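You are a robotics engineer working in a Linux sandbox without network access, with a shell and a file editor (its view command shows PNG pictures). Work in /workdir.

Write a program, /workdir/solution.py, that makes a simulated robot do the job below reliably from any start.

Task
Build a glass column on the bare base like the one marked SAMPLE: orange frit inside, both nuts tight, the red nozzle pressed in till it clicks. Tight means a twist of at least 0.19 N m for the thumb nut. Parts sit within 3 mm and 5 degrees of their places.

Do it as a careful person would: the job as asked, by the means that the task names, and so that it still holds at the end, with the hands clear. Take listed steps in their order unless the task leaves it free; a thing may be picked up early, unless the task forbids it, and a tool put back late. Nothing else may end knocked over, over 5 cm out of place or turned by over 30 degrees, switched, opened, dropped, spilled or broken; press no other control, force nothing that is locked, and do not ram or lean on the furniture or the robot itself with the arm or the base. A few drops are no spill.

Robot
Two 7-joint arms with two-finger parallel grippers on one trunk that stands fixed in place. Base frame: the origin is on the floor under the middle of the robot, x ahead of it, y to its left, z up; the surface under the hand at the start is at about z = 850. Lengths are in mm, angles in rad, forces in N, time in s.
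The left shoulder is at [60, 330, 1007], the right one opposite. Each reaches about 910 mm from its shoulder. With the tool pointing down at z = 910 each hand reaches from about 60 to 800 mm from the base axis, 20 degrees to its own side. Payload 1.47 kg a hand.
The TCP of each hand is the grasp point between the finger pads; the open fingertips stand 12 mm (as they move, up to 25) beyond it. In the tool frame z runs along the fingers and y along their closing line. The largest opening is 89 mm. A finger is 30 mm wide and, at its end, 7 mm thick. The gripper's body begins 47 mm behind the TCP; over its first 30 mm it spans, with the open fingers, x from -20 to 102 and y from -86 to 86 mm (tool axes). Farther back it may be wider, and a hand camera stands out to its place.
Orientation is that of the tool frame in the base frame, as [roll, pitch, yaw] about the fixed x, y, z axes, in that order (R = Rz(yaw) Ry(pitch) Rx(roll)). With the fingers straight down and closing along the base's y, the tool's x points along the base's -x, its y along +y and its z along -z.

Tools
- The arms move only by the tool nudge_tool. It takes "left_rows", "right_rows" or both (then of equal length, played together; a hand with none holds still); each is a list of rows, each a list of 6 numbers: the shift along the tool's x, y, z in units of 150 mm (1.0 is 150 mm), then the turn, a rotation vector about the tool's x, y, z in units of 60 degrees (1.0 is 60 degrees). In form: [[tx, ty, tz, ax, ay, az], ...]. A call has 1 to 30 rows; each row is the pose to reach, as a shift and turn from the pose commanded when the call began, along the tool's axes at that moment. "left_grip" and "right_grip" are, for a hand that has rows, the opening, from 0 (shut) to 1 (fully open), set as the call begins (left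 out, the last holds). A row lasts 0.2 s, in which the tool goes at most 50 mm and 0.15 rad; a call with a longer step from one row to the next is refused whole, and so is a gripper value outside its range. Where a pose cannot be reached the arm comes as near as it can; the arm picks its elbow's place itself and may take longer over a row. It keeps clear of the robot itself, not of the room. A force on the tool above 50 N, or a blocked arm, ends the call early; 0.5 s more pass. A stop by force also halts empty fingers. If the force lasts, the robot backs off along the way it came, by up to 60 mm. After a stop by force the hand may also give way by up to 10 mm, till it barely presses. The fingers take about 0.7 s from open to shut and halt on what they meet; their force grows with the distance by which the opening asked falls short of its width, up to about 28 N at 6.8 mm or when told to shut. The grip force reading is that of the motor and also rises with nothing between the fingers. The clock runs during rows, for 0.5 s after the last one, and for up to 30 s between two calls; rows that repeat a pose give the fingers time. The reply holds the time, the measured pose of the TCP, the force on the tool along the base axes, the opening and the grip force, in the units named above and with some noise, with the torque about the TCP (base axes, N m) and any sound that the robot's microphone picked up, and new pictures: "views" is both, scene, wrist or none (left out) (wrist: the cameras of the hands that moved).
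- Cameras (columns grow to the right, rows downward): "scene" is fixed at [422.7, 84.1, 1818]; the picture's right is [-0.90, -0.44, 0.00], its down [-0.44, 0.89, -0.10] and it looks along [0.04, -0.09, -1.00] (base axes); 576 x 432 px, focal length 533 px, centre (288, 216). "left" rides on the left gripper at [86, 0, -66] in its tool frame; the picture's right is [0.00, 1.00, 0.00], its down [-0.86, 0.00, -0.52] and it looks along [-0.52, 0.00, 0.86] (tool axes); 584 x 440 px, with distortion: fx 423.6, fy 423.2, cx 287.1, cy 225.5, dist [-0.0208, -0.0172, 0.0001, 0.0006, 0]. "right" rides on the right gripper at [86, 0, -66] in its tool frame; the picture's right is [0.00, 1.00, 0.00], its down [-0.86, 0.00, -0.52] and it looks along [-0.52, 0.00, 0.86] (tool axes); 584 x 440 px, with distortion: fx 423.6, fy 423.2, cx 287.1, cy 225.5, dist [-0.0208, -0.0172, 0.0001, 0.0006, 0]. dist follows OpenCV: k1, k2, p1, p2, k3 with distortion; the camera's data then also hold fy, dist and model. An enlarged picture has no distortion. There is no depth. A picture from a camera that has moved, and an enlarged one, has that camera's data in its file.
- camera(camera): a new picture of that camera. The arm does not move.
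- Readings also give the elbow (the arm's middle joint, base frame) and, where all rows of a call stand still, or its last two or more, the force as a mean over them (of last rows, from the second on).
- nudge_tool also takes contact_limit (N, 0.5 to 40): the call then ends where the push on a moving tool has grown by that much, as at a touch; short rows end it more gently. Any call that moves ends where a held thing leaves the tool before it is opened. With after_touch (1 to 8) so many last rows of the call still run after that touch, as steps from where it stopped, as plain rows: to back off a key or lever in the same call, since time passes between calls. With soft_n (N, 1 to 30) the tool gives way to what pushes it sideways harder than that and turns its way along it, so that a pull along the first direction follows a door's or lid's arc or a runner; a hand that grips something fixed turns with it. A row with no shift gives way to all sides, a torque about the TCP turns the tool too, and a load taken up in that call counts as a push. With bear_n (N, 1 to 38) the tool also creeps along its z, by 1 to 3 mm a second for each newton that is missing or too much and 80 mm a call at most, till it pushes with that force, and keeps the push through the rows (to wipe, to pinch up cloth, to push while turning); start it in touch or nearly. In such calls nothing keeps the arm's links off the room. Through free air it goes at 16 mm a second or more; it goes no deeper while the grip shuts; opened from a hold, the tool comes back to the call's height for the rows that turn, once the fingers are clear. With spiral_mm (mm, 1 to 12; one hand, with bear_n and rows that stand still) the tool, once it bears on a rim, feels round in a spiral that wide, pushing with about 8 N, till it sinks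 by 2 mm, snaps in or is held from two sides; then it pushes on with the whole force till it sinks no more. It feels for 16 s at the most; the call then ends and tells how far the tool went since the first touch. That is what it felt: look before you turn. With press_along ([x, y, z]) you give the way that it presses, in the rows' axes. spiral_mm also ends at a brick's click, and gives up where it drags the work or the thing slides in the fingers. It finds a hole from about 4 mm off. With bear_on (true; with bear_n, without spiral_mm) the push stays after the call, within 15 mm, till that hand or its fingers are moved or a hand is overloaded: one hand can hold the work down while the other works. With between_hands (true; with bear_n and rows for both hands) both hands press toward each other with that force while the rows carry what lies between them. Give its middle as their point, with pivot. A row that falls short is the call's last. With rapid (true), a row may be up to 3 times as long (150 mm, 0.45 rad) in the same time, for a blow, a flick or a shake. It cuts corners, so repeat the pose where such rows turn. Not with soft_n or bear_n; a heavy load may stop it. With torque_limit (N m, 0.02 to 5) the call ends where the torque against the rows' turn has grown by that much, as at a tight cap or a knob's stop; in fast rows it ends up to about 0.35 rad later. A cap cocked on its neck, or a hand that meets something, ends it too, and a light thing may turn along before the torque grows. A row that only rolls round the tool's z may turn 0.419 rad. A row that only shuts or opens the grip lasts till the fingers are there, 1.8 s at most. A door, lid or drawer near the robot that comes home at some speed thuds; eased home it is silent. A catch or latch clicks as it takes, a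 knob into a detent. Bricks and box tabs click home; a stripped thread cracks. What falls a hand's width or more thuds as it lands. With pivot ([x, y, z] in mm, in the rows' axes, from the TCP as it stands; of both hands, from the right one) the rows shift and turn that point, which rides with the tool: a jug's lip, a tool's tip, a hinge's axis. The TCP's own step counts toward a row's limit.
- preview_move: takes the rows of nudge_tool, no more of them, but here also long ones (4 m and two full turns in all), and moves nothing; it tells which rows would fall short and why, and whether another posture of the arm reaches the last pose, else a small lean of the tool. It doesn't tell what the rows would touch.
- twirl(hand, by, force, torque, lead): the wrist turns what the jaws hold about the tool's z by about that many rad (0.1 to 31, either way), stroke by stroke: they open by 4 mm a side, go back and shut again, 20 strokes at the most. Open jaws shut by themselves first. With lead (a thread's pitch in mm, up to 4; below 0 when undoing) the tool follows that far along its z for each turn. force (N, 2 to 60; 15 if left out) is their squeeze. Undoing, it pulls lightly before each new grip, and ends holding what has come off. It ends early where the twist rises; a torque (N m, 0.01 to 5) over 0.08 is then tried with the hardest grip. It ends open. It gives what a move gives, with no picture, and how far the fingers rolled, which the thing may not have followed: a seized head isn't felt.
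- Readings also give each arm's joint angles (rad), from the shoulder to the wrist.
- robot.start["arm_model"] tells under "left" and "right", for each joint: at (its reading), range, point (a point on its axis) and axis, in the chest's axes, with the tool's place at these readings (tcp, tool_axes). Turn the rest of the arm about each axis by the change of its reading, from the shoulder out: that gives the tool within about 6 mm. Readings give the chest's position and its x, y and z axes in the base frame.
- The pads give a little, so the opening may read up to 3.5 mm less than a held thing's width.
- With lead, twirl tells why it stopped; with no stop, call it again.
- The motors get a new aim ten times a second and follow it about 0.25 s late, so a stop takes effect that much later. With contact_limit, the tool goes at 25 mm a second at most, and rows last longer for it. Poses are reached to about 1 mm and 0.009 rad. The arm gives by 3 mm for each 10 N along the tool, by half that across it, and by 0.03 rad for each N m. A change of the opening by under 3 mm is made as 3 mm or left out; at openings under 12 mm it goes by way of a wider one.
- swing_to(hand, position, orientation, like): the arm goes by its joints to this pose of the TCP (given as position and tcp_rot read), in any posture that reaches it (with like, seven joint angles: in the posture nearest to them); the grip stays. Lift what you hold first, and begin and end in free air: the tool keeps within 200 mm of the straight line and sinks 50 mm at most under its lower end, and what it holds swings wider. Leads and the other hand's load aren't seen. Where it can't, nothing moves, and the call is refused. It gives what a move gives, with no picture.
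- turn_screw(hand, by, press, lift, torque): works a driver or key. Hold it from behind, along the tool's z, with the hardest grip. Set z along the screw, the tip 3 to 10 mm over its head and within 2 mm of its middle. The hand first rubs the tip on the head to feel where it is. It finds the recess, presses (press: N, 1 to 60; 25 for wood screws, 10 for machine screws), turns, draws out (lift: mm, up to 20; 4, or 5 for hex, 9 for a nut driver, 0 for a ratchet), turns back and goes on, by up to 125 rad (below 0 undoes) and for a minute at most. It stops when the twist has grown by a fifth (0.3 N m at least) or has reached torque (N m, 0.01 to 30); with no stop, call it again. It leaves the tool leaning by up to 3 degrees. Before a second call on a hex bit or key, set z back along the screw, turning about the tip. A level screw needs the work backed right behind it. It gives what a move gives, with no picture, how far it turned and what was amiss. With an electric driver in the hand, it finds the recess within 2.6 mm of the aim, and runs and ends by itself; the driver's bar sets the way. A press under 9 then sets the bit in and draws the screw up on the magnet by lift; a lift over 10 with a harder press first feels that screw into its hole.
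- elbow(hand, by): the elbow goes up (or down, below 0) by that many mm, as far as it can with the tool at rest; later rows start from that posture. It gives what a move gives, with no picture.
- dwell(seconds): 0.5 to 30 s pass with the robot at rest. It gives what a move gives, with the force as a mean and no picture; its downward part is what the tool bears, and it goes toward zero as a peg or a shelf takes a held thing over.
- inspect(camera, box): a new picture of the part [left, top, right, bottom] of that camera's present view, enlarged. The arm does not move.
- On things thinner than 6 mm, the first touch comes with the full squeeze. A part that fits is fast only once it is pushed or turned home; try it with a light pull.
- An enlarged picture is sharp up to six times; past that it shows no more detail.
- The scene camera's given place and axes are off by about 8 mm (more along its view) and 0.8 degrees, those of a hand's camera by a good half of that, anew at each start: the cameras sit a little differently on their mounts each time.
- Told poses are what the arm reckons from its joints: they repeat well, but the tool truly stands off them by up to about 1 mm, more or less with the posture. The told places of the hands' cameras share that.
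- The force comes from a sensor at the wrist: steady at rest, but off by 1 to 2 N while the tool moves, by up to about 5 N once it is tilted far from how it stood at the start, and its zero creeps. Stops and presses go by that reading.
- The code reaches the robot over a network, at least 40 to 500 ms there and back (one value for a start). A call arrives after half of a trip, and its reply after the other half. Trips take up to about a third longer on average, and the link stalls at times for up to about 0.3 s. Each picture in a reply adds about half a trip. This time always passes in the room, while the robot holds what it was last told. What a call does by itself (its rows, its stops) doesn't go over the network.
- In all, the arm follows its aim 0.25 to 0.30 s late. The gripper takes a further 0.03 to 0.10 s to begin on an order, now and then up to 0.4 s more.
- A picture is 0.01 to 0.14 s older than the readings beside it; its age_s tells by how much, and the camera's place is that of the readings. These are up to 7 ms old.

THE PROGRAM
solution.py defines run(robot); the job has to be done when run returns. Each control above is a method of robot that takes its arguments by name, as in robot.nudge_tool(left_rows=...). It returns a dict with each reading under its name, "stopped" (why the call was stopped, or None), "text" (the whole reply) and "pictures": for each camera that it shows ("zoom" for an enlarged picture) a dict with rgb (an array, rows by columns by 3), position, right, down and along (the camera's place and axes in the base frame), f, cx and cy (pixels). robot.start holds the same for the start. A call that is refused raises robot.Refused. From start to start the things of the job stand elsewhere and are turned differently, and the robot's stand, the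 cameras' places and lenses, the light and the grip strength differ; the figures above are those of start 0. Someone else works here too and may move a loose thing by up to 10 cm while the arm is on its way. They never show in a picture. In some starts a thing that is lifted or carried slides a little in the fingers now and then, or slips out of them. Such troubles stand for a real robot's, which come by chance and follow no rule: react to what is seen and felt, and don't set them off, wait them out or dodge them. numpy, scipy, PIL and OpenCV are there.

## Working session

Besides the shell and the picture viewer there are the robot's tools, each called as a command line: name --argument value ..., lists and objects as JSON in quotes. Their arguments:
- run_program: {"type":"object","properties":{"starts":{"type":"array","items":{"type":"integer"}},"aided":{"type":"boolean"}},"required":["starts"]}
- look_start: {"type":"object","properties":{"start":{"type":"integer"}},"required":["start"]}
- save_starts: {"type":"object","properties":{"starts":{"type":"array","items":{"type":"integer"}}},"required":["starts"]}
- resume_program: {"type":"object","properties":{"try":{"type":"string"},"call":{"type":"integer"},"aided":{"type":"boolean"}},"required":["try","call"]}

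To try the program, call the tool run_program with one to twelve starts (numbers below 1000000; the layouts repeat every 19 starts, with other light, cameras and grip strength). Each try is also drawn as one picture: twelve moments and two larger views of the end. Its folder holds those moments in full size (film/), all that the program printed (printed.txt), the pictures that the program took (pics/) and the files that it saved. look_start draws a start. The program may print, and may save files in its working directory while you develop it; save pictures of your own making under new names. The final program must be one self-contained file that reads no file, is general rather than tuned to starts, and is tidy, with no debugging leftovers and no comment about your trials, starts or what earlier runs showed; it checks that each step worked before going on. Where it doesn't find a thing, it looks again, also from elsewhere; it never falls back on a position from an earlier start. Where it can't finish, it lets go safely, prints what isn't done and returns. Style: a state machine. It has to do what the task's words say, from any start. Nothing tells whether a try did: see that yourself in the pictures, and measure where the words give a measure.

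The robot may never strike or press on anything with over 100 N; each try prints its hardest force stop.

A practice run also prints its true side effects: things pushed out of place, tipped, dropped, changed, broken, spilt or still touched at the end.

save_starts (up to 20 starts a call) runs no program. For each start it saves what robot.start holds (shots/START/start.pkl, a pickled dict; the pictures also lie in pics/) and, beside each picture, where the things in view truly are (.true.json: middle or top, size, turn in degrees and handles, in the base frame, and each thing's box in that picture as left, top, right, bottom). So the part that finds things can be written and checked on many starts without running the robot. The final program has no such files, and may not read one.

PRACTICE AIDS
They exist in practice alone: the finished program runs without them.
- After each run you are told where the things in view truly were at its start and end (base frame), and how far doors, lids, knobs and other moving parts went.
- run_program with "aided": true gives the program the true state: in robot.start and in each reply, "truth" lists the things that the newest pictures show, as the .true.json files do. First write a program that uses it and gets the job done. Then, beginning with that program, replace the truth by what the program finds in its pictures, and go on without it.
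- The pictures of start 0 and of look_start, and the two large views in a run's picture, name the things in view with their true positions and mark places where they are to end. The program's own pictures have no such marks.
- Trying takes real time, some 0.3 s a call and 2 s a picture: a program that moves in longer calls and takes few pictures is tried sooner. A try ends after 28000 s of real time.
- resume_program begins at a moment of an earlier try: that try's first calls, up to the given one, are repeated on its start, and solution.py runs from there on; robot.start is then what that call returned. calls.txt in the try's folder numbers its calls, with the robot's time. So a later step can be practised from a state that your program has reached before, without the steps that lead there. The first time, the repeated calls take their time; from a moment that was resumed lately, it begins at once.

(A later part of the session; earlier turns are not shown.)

View /workdir/v/a.png

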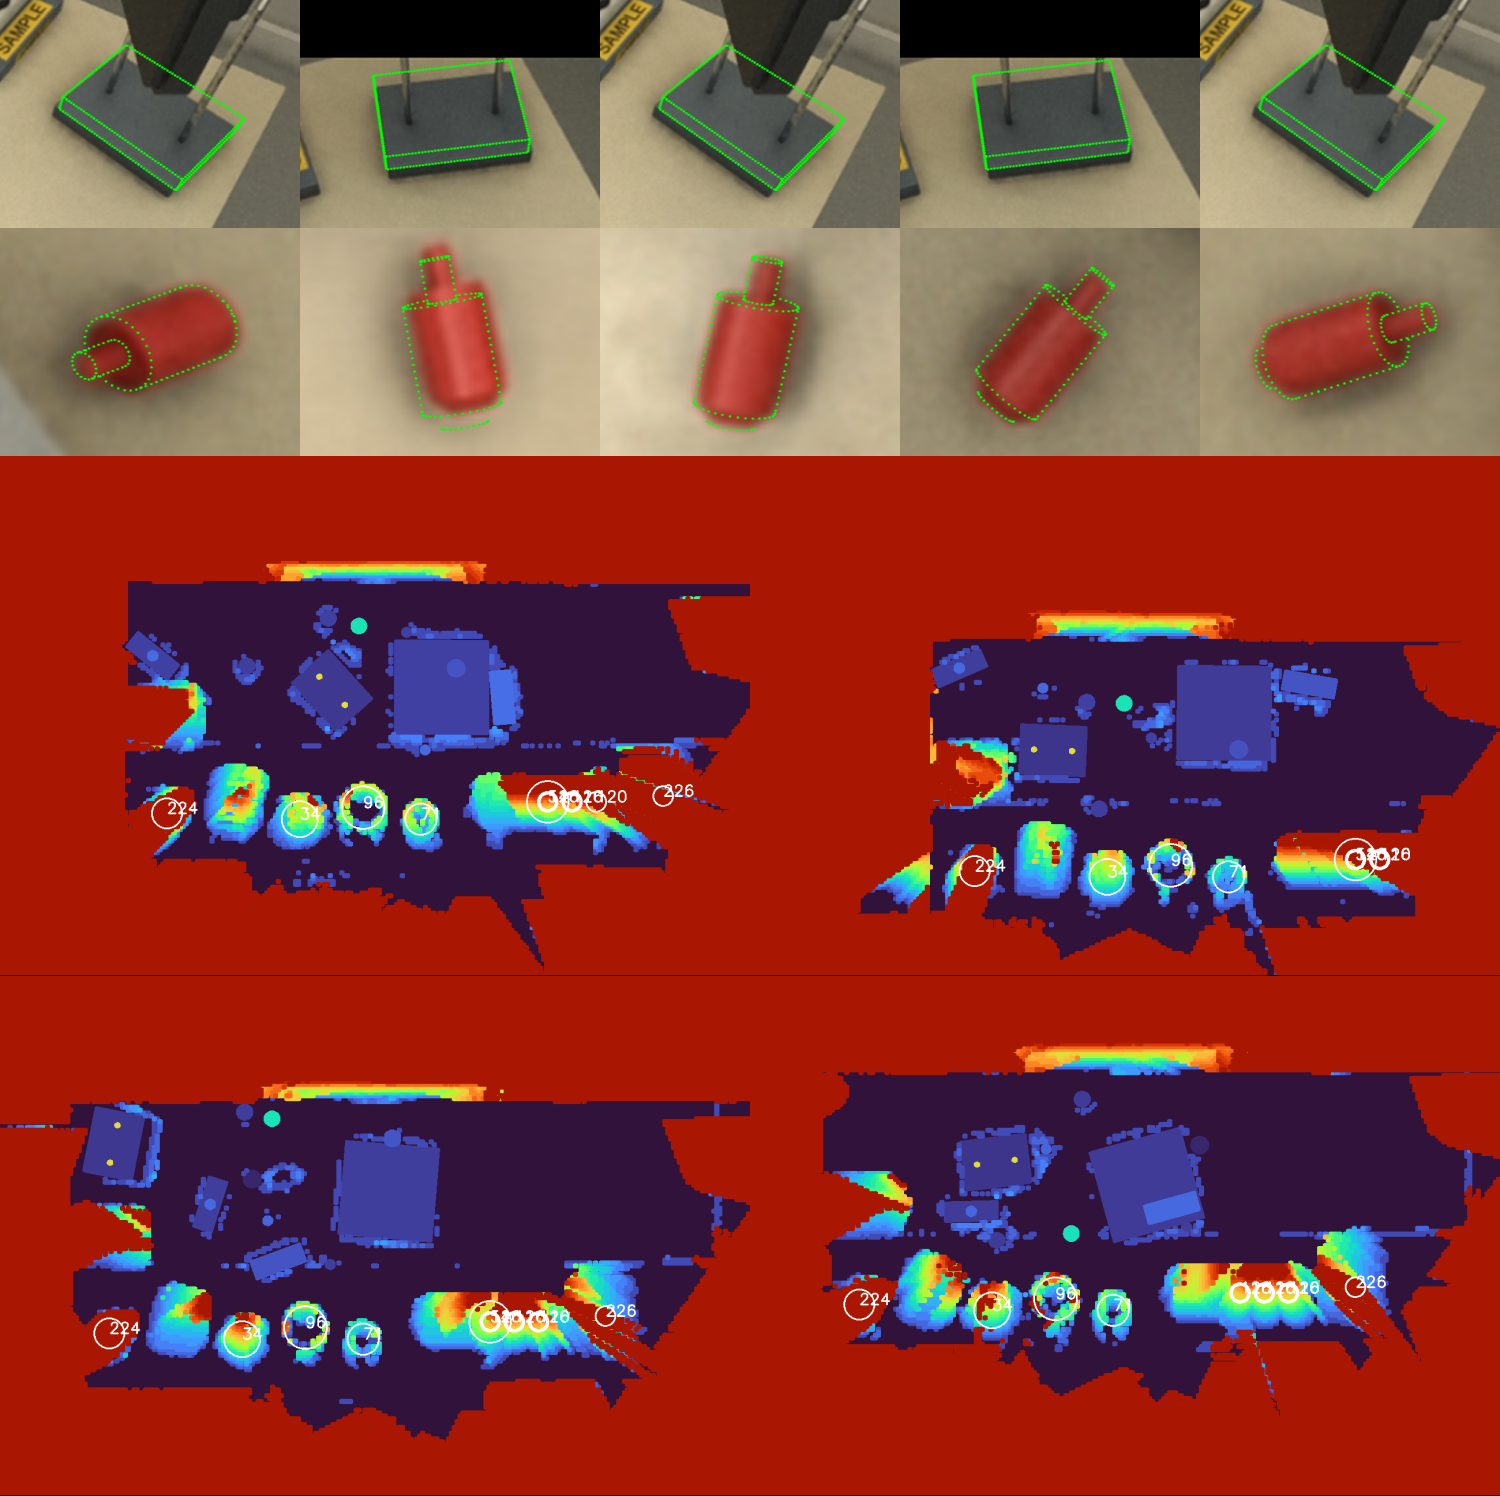

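```bash
cd /workdir && ls -la . src dev runs | head -100 && cat src/10_geometry.py src/20_shapes.py
```

```text
.:
total 56
drwxr-xr-x 10 agent agent 4096 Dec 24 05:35 .
drwxr-xr-x 22 root  root  4096 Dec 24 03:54 ..
drwxr-xr-x  2 agent agent 4096 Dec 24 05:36 dev
-rw-r--r--  1 agent agent  456 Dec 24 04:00 mont.py
drwxr-xr-x  2 agent agent 4096 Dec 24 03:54 pics
drwxr-xr-x 30 agent agent 4096 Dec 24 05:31 runs
drwxr-xr-x 22 agent agent 4096 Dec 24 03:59 shots
-rw-r--r--  1 agent agent 5430 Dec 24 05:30 solution.py
drwxr-xr-x  2 agent agent 4096 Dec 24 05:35 src
drwxr-xr-x  2 agent agent 4096 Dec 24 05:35 src_v0
drwxr-xr-x  3 agent agent 4096 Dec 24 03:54 start0
-rw-r--r--  1 agent agent  799 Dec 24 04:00 tab.py
drwxr-xr-x  2 agent agent 4096 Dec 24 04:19 v

dev:
total 96
drwxr-xr-x  2 agent agent 4096 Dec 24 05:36 .
drwxr-xr-x 10 agent agent 4096 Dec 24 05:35 ..
-rw-r--r--  1 agent agent 2890 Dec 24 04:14 cal0.py
-rw-r--r--  1 agent agent  900 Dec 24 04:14 col0.py
-rw-r--r--  1 agent agent 1332 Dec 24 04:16 col1.py
-rw-r--r--  1 agent agent 2458 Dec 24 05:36 common.py
-rw-r--r--  1 agent agent 1077 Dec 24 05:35 det0.py
-rw-r--r--  1 agent agent 2459 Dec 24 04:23 dims.py
-rw-r--r--  1 agent agent  823 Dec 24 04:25 exp1.py
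-rw-r--r--  1 agent agent 2399 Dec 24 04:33 exp2.py
-rw-r--r--  1 agent agent  944 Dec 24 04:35 exp3.py
-rw-r--r--  1 agent agent  798 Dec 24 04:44 exp4.py
-rw-r--r--  1 agent agent 1633 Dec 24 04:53 exp5.py
-rw-r--r--  1 agent agent  793 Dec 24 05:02 exp6.py
-rw-r--r--  1 agent agent  940 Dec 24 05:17 exp7.py
-rw-r--r--  1 agent agent  903 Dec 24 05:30 exp8.py
-rw-r--r--  1 agent agent 3003 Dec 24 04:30 exp_lib.py
-rw-r--r--  1 agent agent 1054 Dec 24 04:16 fing.py
-rw-r--r--  1 agent agent  706 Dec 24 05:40 hard.py
-rw-r--r--  1 agent agent 1969 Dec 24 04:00 lib0.py
-rw-r--r--  1 agent agent 2098 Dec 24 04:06 meas.py
-rw-r--r--  1 agent agent  920 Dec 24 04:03 sheet.py
-rw-r--r--  1 agent agent 5029 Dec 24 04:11 survey_prog.py

runs:
total 120
drwxr-xr-x 30 agent agent 4096 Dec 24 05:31 .
drwxr-xr-x 10 agent agent 4096 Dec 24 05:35 ..
drwxr-xr-x  3 agent agent 4096 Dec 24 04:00 002_start1
drwxr-xr-x  4 agent agent 4096 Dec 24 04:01 003_start7
drwxr-xr-x  4 agent agent 4096 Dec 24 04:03 004_start7
drwxr-xr-x  4 agent agent 4096 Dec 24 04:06 005_start7
drwxr-xr-x  4 agent agent 4096 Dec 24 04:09 006_start7
drwxr-xr-x  4 agent agent 4096 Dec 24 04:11 007_start18
drwxr-xr-x  4 agent agent 4096 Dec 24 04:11 007_start2
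drwxr-xr-x  4 agent agent 4096 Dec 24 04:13 008_start0
drwxr-xr-x  4 agent agent 4096 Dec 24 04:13 008_start10
drwxr-xr-x  4 agent agent 4096 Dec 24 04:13 008_start13
drwxr-xr-x  4 agent agent 4096 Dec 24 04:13 008_start15
drwxr-xr-x  4 agent agent 4096 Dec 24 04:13 008_start16
drwxr-xr-x  4 agent agent 4096 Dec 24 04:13 008_start18
drwxr-xr-x  4 agent agent 4096 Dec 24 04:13 008_start2
drwxr-xr-x  4 agent agent 4096 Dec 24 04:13 008_start8
drwxr-xr-x  4 agent agent 4096 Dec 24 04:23 009_start12
drwxr-xr-x  3 agent agent 4096 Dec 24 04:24 010_start7
drwxr-xr-x  4 agent agent 4096 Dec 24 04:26 011_start3
drwxr-xr-x  4 agent agent 4096 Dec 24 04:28 012_start3
drwxr-xr-x  4 agent agent 4096 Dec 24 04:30 013_start3
drwxr-xr-x  4 agent agent 4096 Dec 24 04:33 014_start3
drwxr-xr-x  4 agent agent 4096 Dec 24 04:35 015_start3
drwxr-xr-x  4 agent agent 4096 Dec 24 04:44 016_start3
drwxr-xr-x  4 agent agent 4096 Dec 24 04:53 017_start3
drwxr-xr-x  4 agent agent 4096 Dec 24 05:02 018_start3
drwxr-xr-x  4 agent agent 4096 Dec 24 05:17 019_start3
drwxr-xr-x  4 agent agent 4096 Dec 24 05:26 020_start3
drwxr-xr-x  4 agent agent 4096 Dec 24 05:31 021_start7

src:
total 64
drwxr-xr-x  2 agent agent  4096 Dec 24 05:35 .
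drwxr-xr-x 10 agent agent  4096 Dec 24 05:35 ..
-rw-r--r--  1 agent agent  2525 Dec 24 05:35 10_geometry.py
-rw-r--r--  1 agent agent 10380 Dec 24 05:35 20_shapes.py
-rw-r--r--  1 agent agent 10258 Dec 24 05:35 30_views.py
-rw-r--r--  1 agent agent  8829 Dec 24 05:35 35_find.py
-rw-r--r--  1 agent agent  4272 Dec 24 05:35 40_calib.py
-rw-r--r--  1 agent agent  5865 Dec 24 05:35 50_bench.py
"""Builds a glass column on the bare base, like the sample.

The hand cameras survey the bench and are calibrated on what they see. Each part is then found
by colour and shape, looked at from close by, picked up, measured in the fingers, lowered onto
its seat by sight and touch, and checked there. The thumb nuts are tightened in turns while the
other hand steadies the base, and the nozzle is pressed in until it clicks.

The job is the state machine ColumnBuilder at the end of this file.
"""

import copy
import dataclasses
import enum
import functools
import itertools

import cv2
import numpy as np
from scipy import ndimage
from scipy.spatial.transform import Rotation

X, Y, Z = np.eye(3)
DEG = np.pi / 180


# ---------------------------------------------------------------------------
# Geometry. A pose is a 4 x 4 matrix; lengths are in mm.
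# ---------------------------------------------------------------------------

def length(v):
    return np.linalg.norm(v, axis=-1)


def unit(v):
    v = np.asarray(v, float)
    return v / np.maximum(length(v)[..., None], 1e-9)


def flat(v):
    return v * (X + Y)


def turn(vector):
    return Rotation.from_rotvec(vector).as_matrix()


def turn_vector(rotation):
    return Rotation.from_matrix(rotation).as_rotvec()


def angle(a, b):
    return float(np.arccos(np.clip(unit(a) @ unit(b), -1, 1)))


def swing(a, b):
    """The rotation vector of the shortest turn from direction a to b."""
    return unit(np.cross(a, b)) * angle(a, b)


def heading(azimuth):
    return np.array([np.cos(azimuth), np.sin(azimuth), 0.0])


def azimuth_of(v):
    return float(np.arctan2(v[1], v[0]))


def pose(position=(0, 0, 0), rotation=np.eye(3)):
    result = np.eye(4)
    result[:3, :3] = rotation
    result[:3, 3] = position
    return result


def turning(vector):
    return pose(rotation=turn(vector))


def inverse(p):
    return pose(-p[:3, :3].T @ p[:3, 3], p[:3, :3].T)


def shifted(p, by):
    return pose(p[:3, 3] + by, p[:3, :3])


def nudged(p, step):
    """The pose after a shift and a turn about its own origin, both along the base's axes."""
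    return pose(p[:3, 3] + step[:3], turn(step[3:]) @ p[:3, :3])


def step_between(a, b):
    """The step that nudges pose a into pose b."""
    return np.r_[b[:3, 3] - a[:3, 3], turn_vector(b[:3, :3] @ a[:3, :3].T)]


def apply(p, points):
    return np.asarray(points) @ p[:3, :3].T + p[:3, 3]


def lattice(*axes):
    return np.stack(np.meshgrid(*axes, indexing="ij"), -1).reshape(-1, len(axes)).astype(float)


# ---------------------------------------------------------------------------
# Shapes, used both to recognise things and to keep clear of them.
# ---------------------------------------------------------------------------

def segment(a, b, step):
    """Points along a straight edge, each with the edge's direction."""
    a, b = np.asarray(a, float), np.asarray(b, float)
    count = max(1, int(round(length(b - a) / step)))
    share = (np.arange(count)[:, None] + 0.5) / count
    return np.hstack([a + share * (b - a), np.tile(unit(b - a), (count, 1))])


class Box:
    def __init__(self, low, high):
        self.middle = (np.array(low, float) + high) / 2
        self.half = abs(np.array(high, float) - low) / 2
        self.corners = self.middle + self.half * lattice(*[(-1, 1)] * 3)

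    def moved(self, by):
        return Box(self.middle + by - self.half, self.middle + by + self.half)

    def depth(self, points):
        return (self.half - abs(points - self.middle)).min(-1)

    def creases(self):
        return [segment(a, b, 2.5) for a, b in itertools.combinations(self.corners, 2)
                if np.count_nonzero(a - b) == 1]

    def flanks(self, eye):
        return []

    def skin(self, step):
        points = lattice(*[np.linspace(-1, 1, int(np.ceil(2 * h / step)) + 1) for h in self.half])
        return self.middle + self.half * points[abs(points).max(1) == 1]


class Lathe:
    """A turned shape: (radius, z) pairs from the bottom up, about an upright axis at x."""

    def __init__(self, *profile, x=0.0):
        self.radii, self.levels = np.array(profile, float).T
        self.foot = x * X
        self.corners = np.vstack([self.circle(r, z, 24)[:, :3] for r, z in profile])

    def moved(self, by):
        return Lathe(*zip(self.radii, self.levels + by[2]), x=self.foot[0] + by[0])

    def circle(self, radius, level, count):
        around = np.arange(count) * 2 * np.pi / count
        out = np.c_[np.cos(around), np.sin(around), 0 * around]
        return np.hstack([self.foot + radius * out + level * Z, np.cross(Z, out)])

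    def depth(self, points):
        x, y, z = np.moveaxis(points - self.foot, -1, 0)
        return np.min([np.interp(z, self.levels, self.radii) - np.hypot(x, y),
                       z - self.levels[0], self.levels[-1] - z], axis=0)

    def creases(self):
        return [self.circle(r, z, int(12 + 3 * r)) for r, z in zip(self.radii, self.levels)]

    def flanks(self, eye):
        """The lines along which the straight stretches are seen edge on from the eye."""
        lines = []
        toward = flat(eye - self.foot)
        for radius, next_radius, low, high in zip(self.radii, self.radii[1:],
                                                  self.levels, self.levels[1:]):
            if radius == next_radius and radius < length(toward):
                for side in (-1, 1):
                    way = heading(azimuth_of(toward) + side * np.arccos(radius / length(toward)))
                    foot = self.foot + radius * way
                    lines.append(segment(foot + low * Z, foot + high * Z, 1 + (high - low) / 70))
        return lines

    def skin(self, step):
        low, high = self.levels[[0, -1]]
        return np.vstack([self.circle(np.interp(z, self.levels, self.radii), z, 24)[:, :3]
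                          for z in np.linspace(low, high, int(np.ceil((high - low) / step)) + 1)])


class Solid:
    """A union of boxes and turned shapes, less its bores."""

    def __init__(self, *pieces, bores=(), clear=False):
        self.pieces, self.bores, self.clear = pieces, tuple(bores), clear
        self.corners = np.vstack([piece.corners for piece in pieces])
        self.radius = length(self.corners).max()

    def joined(self, other, at):
        return Solid(*self.pieces, *[piece.moved(at) for piece in other.pieces],
                     bores=[*self.bores, *[bore.moved(at) for bore in other.bores]])

    def creases(self):
        return np.vstack([line for piece in self.pieces + self.bores for line in piece.creases()])

    def skin(self):
        return np.vstack([piece.skin(4) for piece in self.pieces])

    def hulls(self, place):
        """The corners of each convex piece, with the solid at that pose."""
        return [apply(place, piece.corners) for piece in self.pieces]

    def edges(self, eye):
        """Points and directions of the edges that are in sight from the eye."""
        lines = np.vstack([self.creases] + [line for piece in self.pieces + self.bores
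                                            for line in piece.flanks(eye)])
        if not self.clear:
            steps = np.geomspace(0.5, 2 * self.radius, 12 + int(self.radius / 4))
            sight = lines[:, :3] + steps[:, None, None] * unit(eye - lines[:, :3])
            inside = np.any([piece.depth(sight) > 0.05 for piece in self.pieces], axis=0)
            for bore in self.bores:
                inside &= bore.depth(sight) < -0.05
            lines = lines[~inside.any(0)]
        return lines[:, :3], lines[:, 3:]


def tip_reach(opening):
    """How far the fingertips stand beyond the TCP; the fingers swing on 55 mm links."""
    return np.sqrt(55 ** 2 - (opening / 2 - 9) ** 2) - 30.0


@functools.lru_cache(maxsize=None)
def fingers(opening):
    """The fingers with their links, in the tool frame."""
    half, tip = opening / 2, tip_reach(opening)
    return Solid(*[Box((-width, side * inner, tip - back), (width, side * outer, tip - front))
                   for side in (-1, 1) for width, inner, outer, front, back in
                   ((15.5, half, half + 7, 0, 39), (8, half + 7, half + 13.5, 7, 39),
                    (15, half, half + 20, 38, 74), (9, half + 20, half + 34, 49, 74),
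                    (7, half + 34, 56 + 0.68 * half, 57, 90))])


@functools.lru_cache(maxsize=None)
def hand(opening):
    """The fingers, the gripper's body, the camera and the arm's last link, in the tool frame."""
    return Solid(*fingers(opening).pieces,
                 Box((-25, -50, -72), (25, 50, -48)), Box((-29, -50, -98), (29, 50, -72)),
                 Box((-38, -50, -150), (38, 50, -98)), Box((-56, -17, -115), (-30, 17, -79)),
                 Box((38, -6, -120), (74, 6, -86)), Box((73, -15, -96), (105, 15, -62)),
                 Lathe((50, -300), (50, -150)))


# ---------------------------------------------------------------------------
# The parts, and the order in which they go together.
# ---------------------------------------------------------------------------

ROD_X = 33.0            # each rod stands this far from the column's axis
NUT_HOME = 140.0        # a tight nut's middle over that of the base plate
THREAD_PITCH = 1.0


def at_rods(*profile):
    return [Lathe(*profile, x=x) for x in (-ROD_X, ROD_X)]


@dataclasses.dataclass(frozen=True, eq=False)
class Kind:
    """A kind of thing. Its frame lies in its middle, with z up as it sits in the column."""
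    name: str
    colour: str
    solid: Solid
    width: float = 0.0          # between the pads
    squeeze: float = 7.0        # by how much the grip is asked to fall short of the width
    tip_levels: tuple = ()      # the z down to which the fingertips may reach, the best first
    round: bool = True
    reversible: bool = False    # the same either way up


PLATE = Box((-56, -42, -7), (56, 42, 7))
BARE_BASE = Solid(PLATE, *at_rods((3, 7), (3, 147), (2, 148)))
BASE = Kind("base", "slate", Solid(PLATE), round=False)
BOARD = Kind("parts board", "grey", Solid(Box((-80, -80, -8), (80, 80, 8))), round=False)
OUTLET = Kind("outlet block", "white",
              Solid(Box((-45, -16, -16), (45, 16, 0)), Lathe((7.5, 0), (7.5, 14.5), (6, 16)),
                    bores=at_rods((3.3, -16), (3.3, 0))),
              width=32, tip_levels=(-12, -8, -5), round=False)
RING = Kind("seal ring", "black",
            Solid(Lathe((13.9, -3.8), (13.9, 3.8)), bores=[Lathe((8, -3.8), (8, 3.8))]),
            width=28, squeeze=3.5, tip_levels=(-2.5, -1.5), reversible=True)
TUBE = Kind("glass tube", "glass",
            Solid(Lathe((12, -42.5), (12, 42.5)), bores=[Lathe((7.9, -42.5), (7.9, 42.5))],
                  clear=True),
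            width=24, squeeze=6, tip_levels=(15, 25), reversible=True)
FRIT = Kind("frit", "orange", Solid(Lathe((6, -8), (7.2, -6.8), (7.2, 6.8), (6, 8))),
            width=14.4, squeeze=5, tip_levels=(-1.5, 1), reversible=True)
INLET = Kind("inlet block", "blue",
             Solid(Box((-45, -16, -4), (45, 16, 12)), Lathe((6, -12), (7.5, -10.5), (7.5, -4)),
                   bores=[*at_rods((3.3, -4), (3.3, 12)), Lathe((2.8, 2), (2.8, 12))]),
             width=32, tip_levels=(-1, 3, 6, 7.5), round=False)
NUT = Kind("thumb nut", "black",
           Solid(Lathe((12.3, -3.4), (12.3, 7.9)), Lathe((6.7, -8), (6.7, -3.4)),
                 bores=[Lathe((3.5, -8), (3.5, 7.9))]),
           width=25, squeeze=9, tip_levels=(-4, -1, 2))
NOZZLE = Kind("nozzle", "red",
              Solid(Lathe((7, -7.5), (7, 12.5), (4.2, 15.5)), Lathe((2.55, -15.3), (2.55, -7.5))),
              width=14, tip_levels=(-3, 1, 4))


@dataclasses.dataclass(frozen=True, eq=False)
class Fitting:
    """How a part goes onto the column, in the frame of the base plate."""
    kind: Kind
    seat: np.ndarray    # where its middle comes to rest
    entry: float        # the height over the seat at which it meets what guides it
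    slide: float = 0.0  # the greatest height over the seat from which it may slide home alone


FITTINGS = (
    Fitting(OUTLET, 23 * Z, entry=141, slide=50),
    Fitting(RING, 27 * Z, entry=16, slide=8),
    Fitting(TUBE, 73.5 * Z, entry=8),
    Fitting(FRIT, 47 * Z, entry=77, slide=73),
    Fitting(INLET, 120 * Z, entry=32),
    Fitting(NUT, 145.7 * Z - ROD_X * X, entry=10.3, slide=3),
    Fitting(NUT, 145.7 * Z + ROD_X * X, entry=10.3, slide=3),
    Fitting(NOZZLE, 139.5 * Z, entry=8),
)


@dataclasses.dataclass(eq=False)
class Thing:
    kind: Kind
    pose: np.ndarray
    score: float = 0.0  # how well the pictures bear it out; 0 while it is missing

    @property
    def middle(self):
        return self.pose[:3, 3]

    @property
    def tilt(self):
        tilt = angle(self.pose[:3, 2], Z)
        return min(tilt, np.pi - tilt) if self.kind.reversible else tilt

    def hulls(self):
        return self.kind.solid.hulls(self.pose)
```

```bash
cd /workdir && cat src/30_views.py src/35_find.py
```

```text
# ---------------------------------------------------------------------------
# Pictures, and fitting shapes to them.
# ---------------------------------------------------------------------------

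# Ranges of lightness, redness and blueness, see View.shades.
COLOURS = {
    "bench": ((-0.22, 0.16), (-0.022, 0.3), (-0.2, 0.045)),
    "glass": ((-0.3, 0.03), (-0.09, -0.016), (-0.05, 0.075)),
    "grey": ((-0.2, 0.16), (-0.1, -0.01), (0.075, 0.22)),
    "white": ((0.13, 2), (-0.1, 0.03), (0.03, 0.22)),
    "slate": ((-1.2, -0.25), (-0.24, -0.075), (0.1, 0.34)),
    "black": ((-4, -0.56), (-0.09, 0.09), (-0.12, 0.22)),
    "blue": ((-2, 0.1), (-2, -0.15), (0.36, 2)),
    "red": ((-3, -0.3), (0.45, 3), (-0.25, 0.3)),
    "orange": ((-2, 0.2), (0.3, 0.95), (-3, -0.38)),
}


def blur(image, sigma):
    return cv2.GaussianBlur(np.asarray(image, np.float32), (0, 0), sigma)


def dilate(image, radius):
    disc = cv2.getStructuringElement(cv2.MORPH_ELLIPSE, (2 * radius + 1,) * 2)
    return cv2.dilate(image, disc)


def sample(image, pixels):
    return cv2.remap(image, pixels.astype(np.float32), None, cv2.INTER_LINEAR)


def fill_hull(image, pixels, value):
    outline = cv2.convexHull(np.int32(np.round(16 * np.clip(pixels, -2e4, 2e4))))
    cv2.fillConvexPoly(image, outline, float(value), shift=4)


class Camera:
    """What is learned about a camera: how it is off its told place, and its colour cast."""

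    def __init__(self):
        self.correction = np.eye(4)
        self.bench_tint = np.zeros(3)


class View:
    """One picture, undistorted, with the place that it was taken from."""

    def __init__(self, picture, camera, covers=()):
        self.camera = camera
        self.covers = covers        # hulls of what is in the way: the fingers and their load
        self.lens = np.array([[picture["f"], 0, picture["cx"] - 0.5],
                              [0, picture.get("fy", picture["f"]), picture["cy"] - 0.5],
                              [0, 0, 1]])
        self.rgb = np.ascontiguousarray(picture["rgb"], np.uint8)
        if picture.get("dist") is not None:
            self.rgb = cv2.undistort(self.rgb, self.lens, np.array(picture["dist"], float))
        axes = np.c_[picture["right"], picture["down"], picture["along"]]
        self.told = pose(picture["position"], turn(turn_vector(axes)))
        self.size = np.array(self.rgb.shape[1::-1])

    @property
    def pose(self):
        return self.told @ self.camera.correction

    def project(self, points):
        seen = apply(inverse(self.pose), points) @ self.lens.T
        return seen[..., :2] / np.maximum(seen[..., 2:], 1.0)

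    def pixel_mm(self, point):
        return max(apply(inverse(self.pose), point)[2], 1.0) / self.lens[0, 0]

    def planes(self, pixels, normals):
        """For lines in the picture, the normals of their planes through the camera."""
        return unit(np.c_[normals, -(normals * pixels).sum(1)] @ self.lens)

    def silhouette(self, hulls, margin):
        image = np.zeros(self.rgb.shape[:2], np.uint8)
        for corners in hulls:
            if apply(inverse(self.pose), corners)[:, 2].min() > 5:
                fill_hull(image, self.project(corners), 1)
        return dilate(image, margin) > 0

    def clear(self):
        """The pixels that show the room rather than the hand."""
        return np.pad(~self.silhouette(self.covers, 7)[3:-3, 3:-3], 3)

    def uncovered(self):
        """The same view, for looking at what is in the hand."""
        view = copy.copy(self)
        view.clear = np.pad(np.ones_like(self.clear)[3:-3, 3:-3], 3)
        return view

    def shows(self, pixels):
        columns, rows = np.moveaxis(np.clip(pixels, 0, self.size - 1).astype(int), -1, 0)
        return self.clear[rows, columns]

    def slopes(self):
        """The colour gradients along columns and rows, in units of the picture's grain."""
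        smooth = blur(self.rgb, 0.7)
        across, down = cv2.Scharr(smooth, -1, 1, 0), cv2.Scharr(smooth, -1, 0, 1)
        grain = np.float32(max(np.median(length(across[::3, ::3])), 8.0))
        return across / grain, down / grain

    def contrast(self, pixels, across):
        """For rows of pixels, the slope across their edges, and how clearly it is an edge's."""
        dx, dy = (sample(slope, pixels) for slope in self.slopes)
        cos, sin = across.T[..., None, None].astype(np.float32)
        strength = length(dx * cos + dy * sin)
        return strength, np.maximum(strength - 2 * length(dy * cos - dx * sin) - 0.5, 0)

    def shades(self):
        """Lightness, redness and blueness against the bench nearby, as logarithms."""
        colour = np.log(blur(self.rgb, 0.8) + 8) - self.camera.bench_tint.astype(np.float32)
        light = colour.mean(-1, keepdims=True)
        bench = length(colour - light)[..., None] < 0.035
        level = np.percentile(light[bench] if bench.mean() > 0.03 else light, 70)
        bench = (bench & (abs(light - level) < 0.35)).astype(np.float32)
        coarse = cv2.resize(np.dstack([bench * (colour - level), bench]), None, fx=0.125, fy=0.125,
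                            interpolation=cv2.INTER_AREA)
        coarse = blur(coarse, 3.5) + 0.05 * blur(coarse, 12)
        colour -= level + cv2.resize(coarse[..., :3] / (coarse[..., 3:] + 1e-3), tuple(self.size))
        red, green, blue = np.moveaxis(colour, -1, 0)
        return np.dstack([green, red - green, blue - green])

    def mask(self, colour):
        low, high = np.array(COLOURS[colour], float).T
        return (cv2.inRange(self.shades, low, high) > 0) & self.clear


@dataclasses.dataclass
class Match:
    """Points of a shape, each paired with the plane of sight in which it was seen."""
    view: View
    points: np.ndarray
    planes: np.ndarray
    weights: np.ndarray

    def terms(self, place, slack):
        """Misses in mm, their weights, and their derivatives by the thing's and camera's pose."""
        camera = self.view.pose
        world = apply(place, self.points)
        local = apply(inverse(camera), world)
        planes = self.planes @ camera[:3, :3].T
        miss = (self.planes * local).sum(1)
        pixel = self.view.pixel_mm(place[:3, 3])
        weights = self.weights / (1 + (miss / max(slack, 0.5 * pixel)) ** 2) ** 2
        return (miss, weights / (0.03 + 0.1 * pixel) ** 2,
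                np.c_[planes, np.cross(world - place[:3, 3], planes)],
                -np.c_[self.planes, np.cross(local, self.planes)])


def visible_edges(solid, place, view):
    return solid.edges(apply(inverse(place), view.pose[:3, 3]))


def project_edges(view, points, directions, place):
    """The pixels of edge points, and the directions across their edges in the picture."""
    pixels = view.project(apply(place, points))
    along = unit(view.project(apply(place, points + 0.1 * directions)) - pixels)
    return pixels, along[:, ::-1] * [1, -1]


def match_edges(view, points, directions, place, span):
    """Pair edge points with the nearest clear edge in the picture, up to span mm across."""
    pixels, across = project_edges(view, points, directions, place)
    span = min(max(span / view.pixel_mm(place[:3, 3]), 1.2), 100)
    offsets = np.arange(-int(span) - 2, int(span) + 3)
    strength, clarity = view.contrast(pixels[:, None] + offsets[:, None] * across[:, None], across)
    before, here, after = strength[:, :-2], strength[:, 1:-1], strength[:, 2:]
    found = offsets[1:-1] + 0.5 * (after - before) / np.maximum(2 * here - before - after, 1e-6)
    clarity = clarity[:, 1:-1] * (here >= np.maximum(before, after))
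    nearness = np.exp(-np.minimum((found / span) ** 2, 50))
    best = np.arange(len(points)), np.argmax(nearness * clarity / (clarity + 8), axis=1)
    weights = (nearness * clarity / (clarity + 1))[best] * view.shows(pixels)
    seen = pixels + np.clip(found[best], -2 * span, 2 * span)[:, None] * across
    return Match(view, points, view.planes(seen, across), weights / len(points))


def leeway(across, height, tilt, spin):
    """How firmly a fit is held to its first guess: the inverse variances of a pose."""
    return np.diag(1 / np.array([across, across, height, tilt, tilt, spin]) ** 2)


def improve(place, matches, slack, guess, firmness):
    """One robust least-squares step toward the matches."""
    normal, pull = firmness.copy(), firmness @ step_between(guess, place)
    for match in matches:
        miss, weights, slope, _ = match.terms(place, slack)
        normal += slope.T * weights @ slope
        pull += slope.T @ (weights * miss)
    return nudged(place, -np.linalg.solve(normal, pull))


def edge_support(solid, place, views):
    """The share of the shape's edges that the pictures show."""
    found = shown = 0.0
    for view in views:
        points, directions = visible_edges(solid, place, view)
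        found += match_edges(view, points, directions, place, 0.6).weights.sum()
        shown += view.shows(view.project(apply(place, points))).mean()
    return found / max(shown, 0.3)


def fit_edges(solid, guess, views, firmness, span=2.5):
    """The pose near the guess that lays the shape's edges on the pictures', and its support."""
    place = guess
    for stage in np.geomspace(span, 0.5, 3):
        edges = [visible_edges(solid, place, view) for view in views]
        for _ in range(3):
            matches = [match_edges(view, *edge, place, stage) for view, edge in zip(views, edges)]
            for _ in range(2):
                place = improve(place, matches, 0.7 * stage, guess, firmness)
    return place, edge_support(solid, place, views)


def scan_edges(solid, guess, views, shifts):
    """The guess after that shift at which most of its edges meet some, and a rough score."""
    scores = np.zeros(len(shifts))
    for view in views:
        points, directions = visible_edges(solid, guess, view)
        across = project_edges(view, points, directions, guess)[1]
        pixels = view.project(apply(guess, points)[:, None] + shifts)
        clarity = view.contrast(pixels, across)[1] * view.shows(pixels)
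        scores += (clarity / (clarity + 2)).mean(0) / len(views)
    return shifted(guess, shifts[scores.argmax()]), scores.max()


# ---------------------------------------------------------------------------
# Finding things in pictures taken from several sides.
# ---------------------------------------------------------------------------

class Grid:
    """Square cells over all that the hands can reach; x runs down the rows, y along them."""

    LOW, SIZE = np.array([100.0, -650.0]), np.array([900, 1300])

    def __init__(self, step):
        self.step = step
        self.shape = tuple(int(n) for n in self.SIZE / step)
        self.first = self.LOW + step / 2

    def cells(self, points):
        return (points[..., :2] - self.first) / self.step

    def point(self, cell, level):
        return np.r_[self.first + self.step * np.asarray(cell), level]

    def gather(self, views, images, levels):
        """For each level and cell, the sum over the views of what the images show there."""
        total = np.zeros((len(levels), *self.shape), np.float32)
        rows, columns = np.ogrid[:self.shape[0], :self.shape[1]]
        for view, image in zip(views, images):
            image = np.float32(image & view.clear)
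            for layer, level in zip(total, levels):
                warp = view.lens @ inverse(view.pose)[:3] @ [
                    [0, self.step, self.first[0]], [self.step, 0, self.first[1]],
                    [0, 0, level], [0, 0, 1]]
                ahead = warp[2, 0] * columns > -warp[2, 1] * rows - warp[2, 2]
                layer += ahead * cv2.warpPerspective(image, warp, self.shape[::-1],
                                                     flags=cv2.INTER_LINEAR | cv2.WARP_INVERSE_MAP)
        return total


def views_of(kind, middle, views, most=6):
    """The nearest views that show the whole of a thing at that place."""
    radius = 15 if kind is TUBE else 0.8 * kind.solid.radius
    outline = middle + radius * np.array([0 * X, X, -X, Y, -Y])
    shares = [view.shows(view.project(outline)).mean() for view in views]
    least = 1 if shares.count(1) >= 3 else 0.5
    return sorted([view for view, share in zip(views, shares) if share >= least],
                  key=lambda view: view.pixel_mm(middle))[:most]


def colour_spots(kind, views, bench_level):
    """Places where the views agree on a patch of the kind's colour and size, the best first."""
    grid, glass = Grid(2.5), kind is TUBE
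    levels = bench_level + (np.arange(6, 84, 9) if glass else np.arange(3, 48, 4))
    masks = [view.mask(kind.colour) for view in views]
    voters = [mask | view.mask("bench") if glass else view.clear
              for view, mask in zip(views, masks)]
    votes = grid.gather(views, masks, levels) / (grid.gather(views, voters, levels) + 1)
    size = (5 if glass else 0.35 * kind.solid.radius) / grid.step
    plan = votes.mean(0) if glass else (votes ** 2).max(0)
    contrast = blur(plan, size) - blur(plan, 2.5 * size)
    peaks = np.argwhere((contrast == ndimage.maximum_filter(contrast, int(3 * size) + 2))
                        & (contrast > 0.05))
    spots, reach = [], int(2.5 * size)
    for i, j in sorted(peaks, key=lambda peak: -contrast[tuple(peak)]):
        column = votes[:, max(i - reach, 0):i + reach + 1, max(j - reach, 0):j + reach + 1]
        level = np.average(levels, weights=(column ** 3).sum((1, 2)) ** 3 + 1e-9)
        spots.append(grid.point((i, j), level))
    return spots


def colour_patch(kind, middle, view):
    """The pixels of the kind's colour round a place, and which of them are not cut off."""
    radius = (kind.solid.radius + 8) / view.pixel_mm(middle)
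    centre = view.project(middle)
    corner = np.maximum(centre - radius, 0).astype(int)
    window = tuple(slice(low, low + int(2 * radius) + 2) for low in corner[::-1])
    mask = ndimage.binary_opening(view.mask(kind.colour)[window])
    labels = ndimage.label(mask)[0][mask]
    pixels = np.argwhere(mask)[:, ::-1] + corner
    apart = length(pixels - centre)
    near = np.bincount(labels[apart < 0.6 * radius], minlength=labels.max(initial=0) + 1)
    keep = (near[labels] > max(0.2 * near.max(), 15)) & (apart < radius)
    whole = (apart < radius - 1.5) & ndimage.binary_erosion(view.clear[window], iterations=2)[mask]
    return pixels[keep], whole[keep]


def outline_planes(kind, middle, view):
    """Planes of sight that graze the kind's colour patch, with their weights."""
    ways = np.array([heading(a)[:2] for a in np.arange(20) * np.pi / 10])
    pixels, whole = colour_patch(kind, middle, view)
    if not len(pixels):
        return np.zeros((len(ways), 3)), np.zeros(len(ways))
    outmost = np.argmax(pixels @ ways.T, axis=0)
    return (view.planes(pixels[outmost] + 0.3 * ways, ways) @ view.pose[:3, :3].T,
            1.0 * whole[outmost])


def attitudes(kind):
    """Rotations that sample the ways in which the kind may lie."""
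    if kind in (BASE, BOARD):
        return [turn(yaw * DEG * Z) for yaw in range(0, 180, 30)]
    if kind.round:
        return [turn(yaw * DEG * Z) @ turn(tilt * DEG * Y)
                for tilt in range(0, 91 if kind.reversible else 181, 45)
                for yaw in range(0, 360 if tilt % 180 else 1, 45)]
    leans = [roll * DEG * X for roll in range(0, 360, 45)] + [side * 90 * DEG * Y for side in (-1, 1)]
    return [turn(yaw * DEG * Z) @ turn(lean) for lean in leans for yaw in range(0, 180, 45)]


def squaring(place):
    """The least turn that sets one of the pose's axes plumb."""
    axis = place[:3, np.argmax(abs(place[2, :3]))]
    return swing(axis * np.sign(axis[2]), Z)


def outline_fits(kind, middle, views):
    """Poses at which the kind's outline matches its colour patches, with their mean miss in mm."""
    planes, weights = zip(*[outline_planes(kind, middle, view) for view in views])
    offsets = np.concatenate([p @ view.pose[:3, 3] for p, view in zip(planes, views)])
    planes, weights = np.vstack(planes), np.concatenate(weights)
    fits = []
    for rotation in attitudes(kind) if weights.mean() > 0.3 else ():
        place = pose(middle, rotation)
        firmness = leeway(10, 10, 0.002 if length(squaring(place)) < DEG else 0.15, 0.3)
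        for slack in np.geomspace(10, 1.5, 9):
            corners = apply(place, kind.solid.corners)
            touching = corners[np.argmax(corners @ planes.T, axis=0)]
            miss = (touching * planes).sum(1) - offsets
            trust = weights / (1 + (miss / slack) ** 2) ** 2 / len(views)
            slope = np.c_[planes, np.cross(touching - place[:3, 3], planes)]
            place = nudged(place, -np.linalg.solve(slope.T * trust @ slope + firmness,
                                                   slope.T @ (trust * miss)))
        fits.append((place, np.average(np.minimum(abs(miss), 4), weights=weights)))
    distinct = []
    for place, miss in sorted(fits, key=lambda fit: fit[1]):
        if miss < 3.3 and not any(alike(kind, place, other) for other, _ in distinct):
            distinct.append((place, miss))
    return distinct


def alike(kind, a, b):
    """Whether two poses put the kind in about the same attitude."""
    along = a[:3, 2] @ b[:3, 2]
    return ((abs(along) if kind.reversible else along) > np.cos(8 * DEG)
            and (kind.round or abs(a[:3, 0] @ b[:3, 0]) > np.cos(8 * DEG)))


def refit(kind, guess, views, span=2.5):
    """The thing near a guessed pose; one that stands nearly square is taken to stand square."""
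    place, score = fit_edges(kind.solid, guess, views, leeway(5, 1.5, 0.1, 0.1), span)
    if length(squaring(place)) < (8 if kind.round else 4) * DEG:
        square = nudged(place, np.r_[0, 0, 0, squaring(place)])
        place, score = fit_edges(kind.solid, square, views, leeway(5, 1.5, 1e-4, 0.1), 1.0)
    return Thing(kind, place, score)


def recognise(kind, middle, views, hover):
    """The thing that best explains the views of a place.

    hover(kind, pose) tells how far a thing would be from resting on anything.
    """
    views = views_of(kind, middle, views)
    best = Thing(kind, pose(middle))
    if len(views) < 2:
        return best
    fits = outline_fits(kind, middle, views)
    if kind.round:
        fits.append((pose(middle), 0.0 if kind is TUBE else 1.0))
    shifts = lattice(*[np.arange(-6, 6.1, 1.5)] * 2, [0])
    guesses = []
    for place, miss in fits:
        if abs(hover(kind, place)) > 2:
            place = shifted(place, -hover(kind, place) * Z)
        place, score = scan_edges(kind.solid, place, views, shifts)
        guesses.append((score - 0.04 * miss, miss, place))
    for _, miss, guess in sorted(guesses, key=lambda guess: -guess[0])[:4]:
        thing = refit(kind, guess, views)
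        thing.score -= (0.04 * miss + 0.01 * thing.tilt + 0.05 * length(squaring(thing.pose))
                        + 0.04 * max(abs(hover(kind, thing.pose)) - 2.5, 0))
        best = max(best, thing, key=lambda thing: thing.score)
    return best
```

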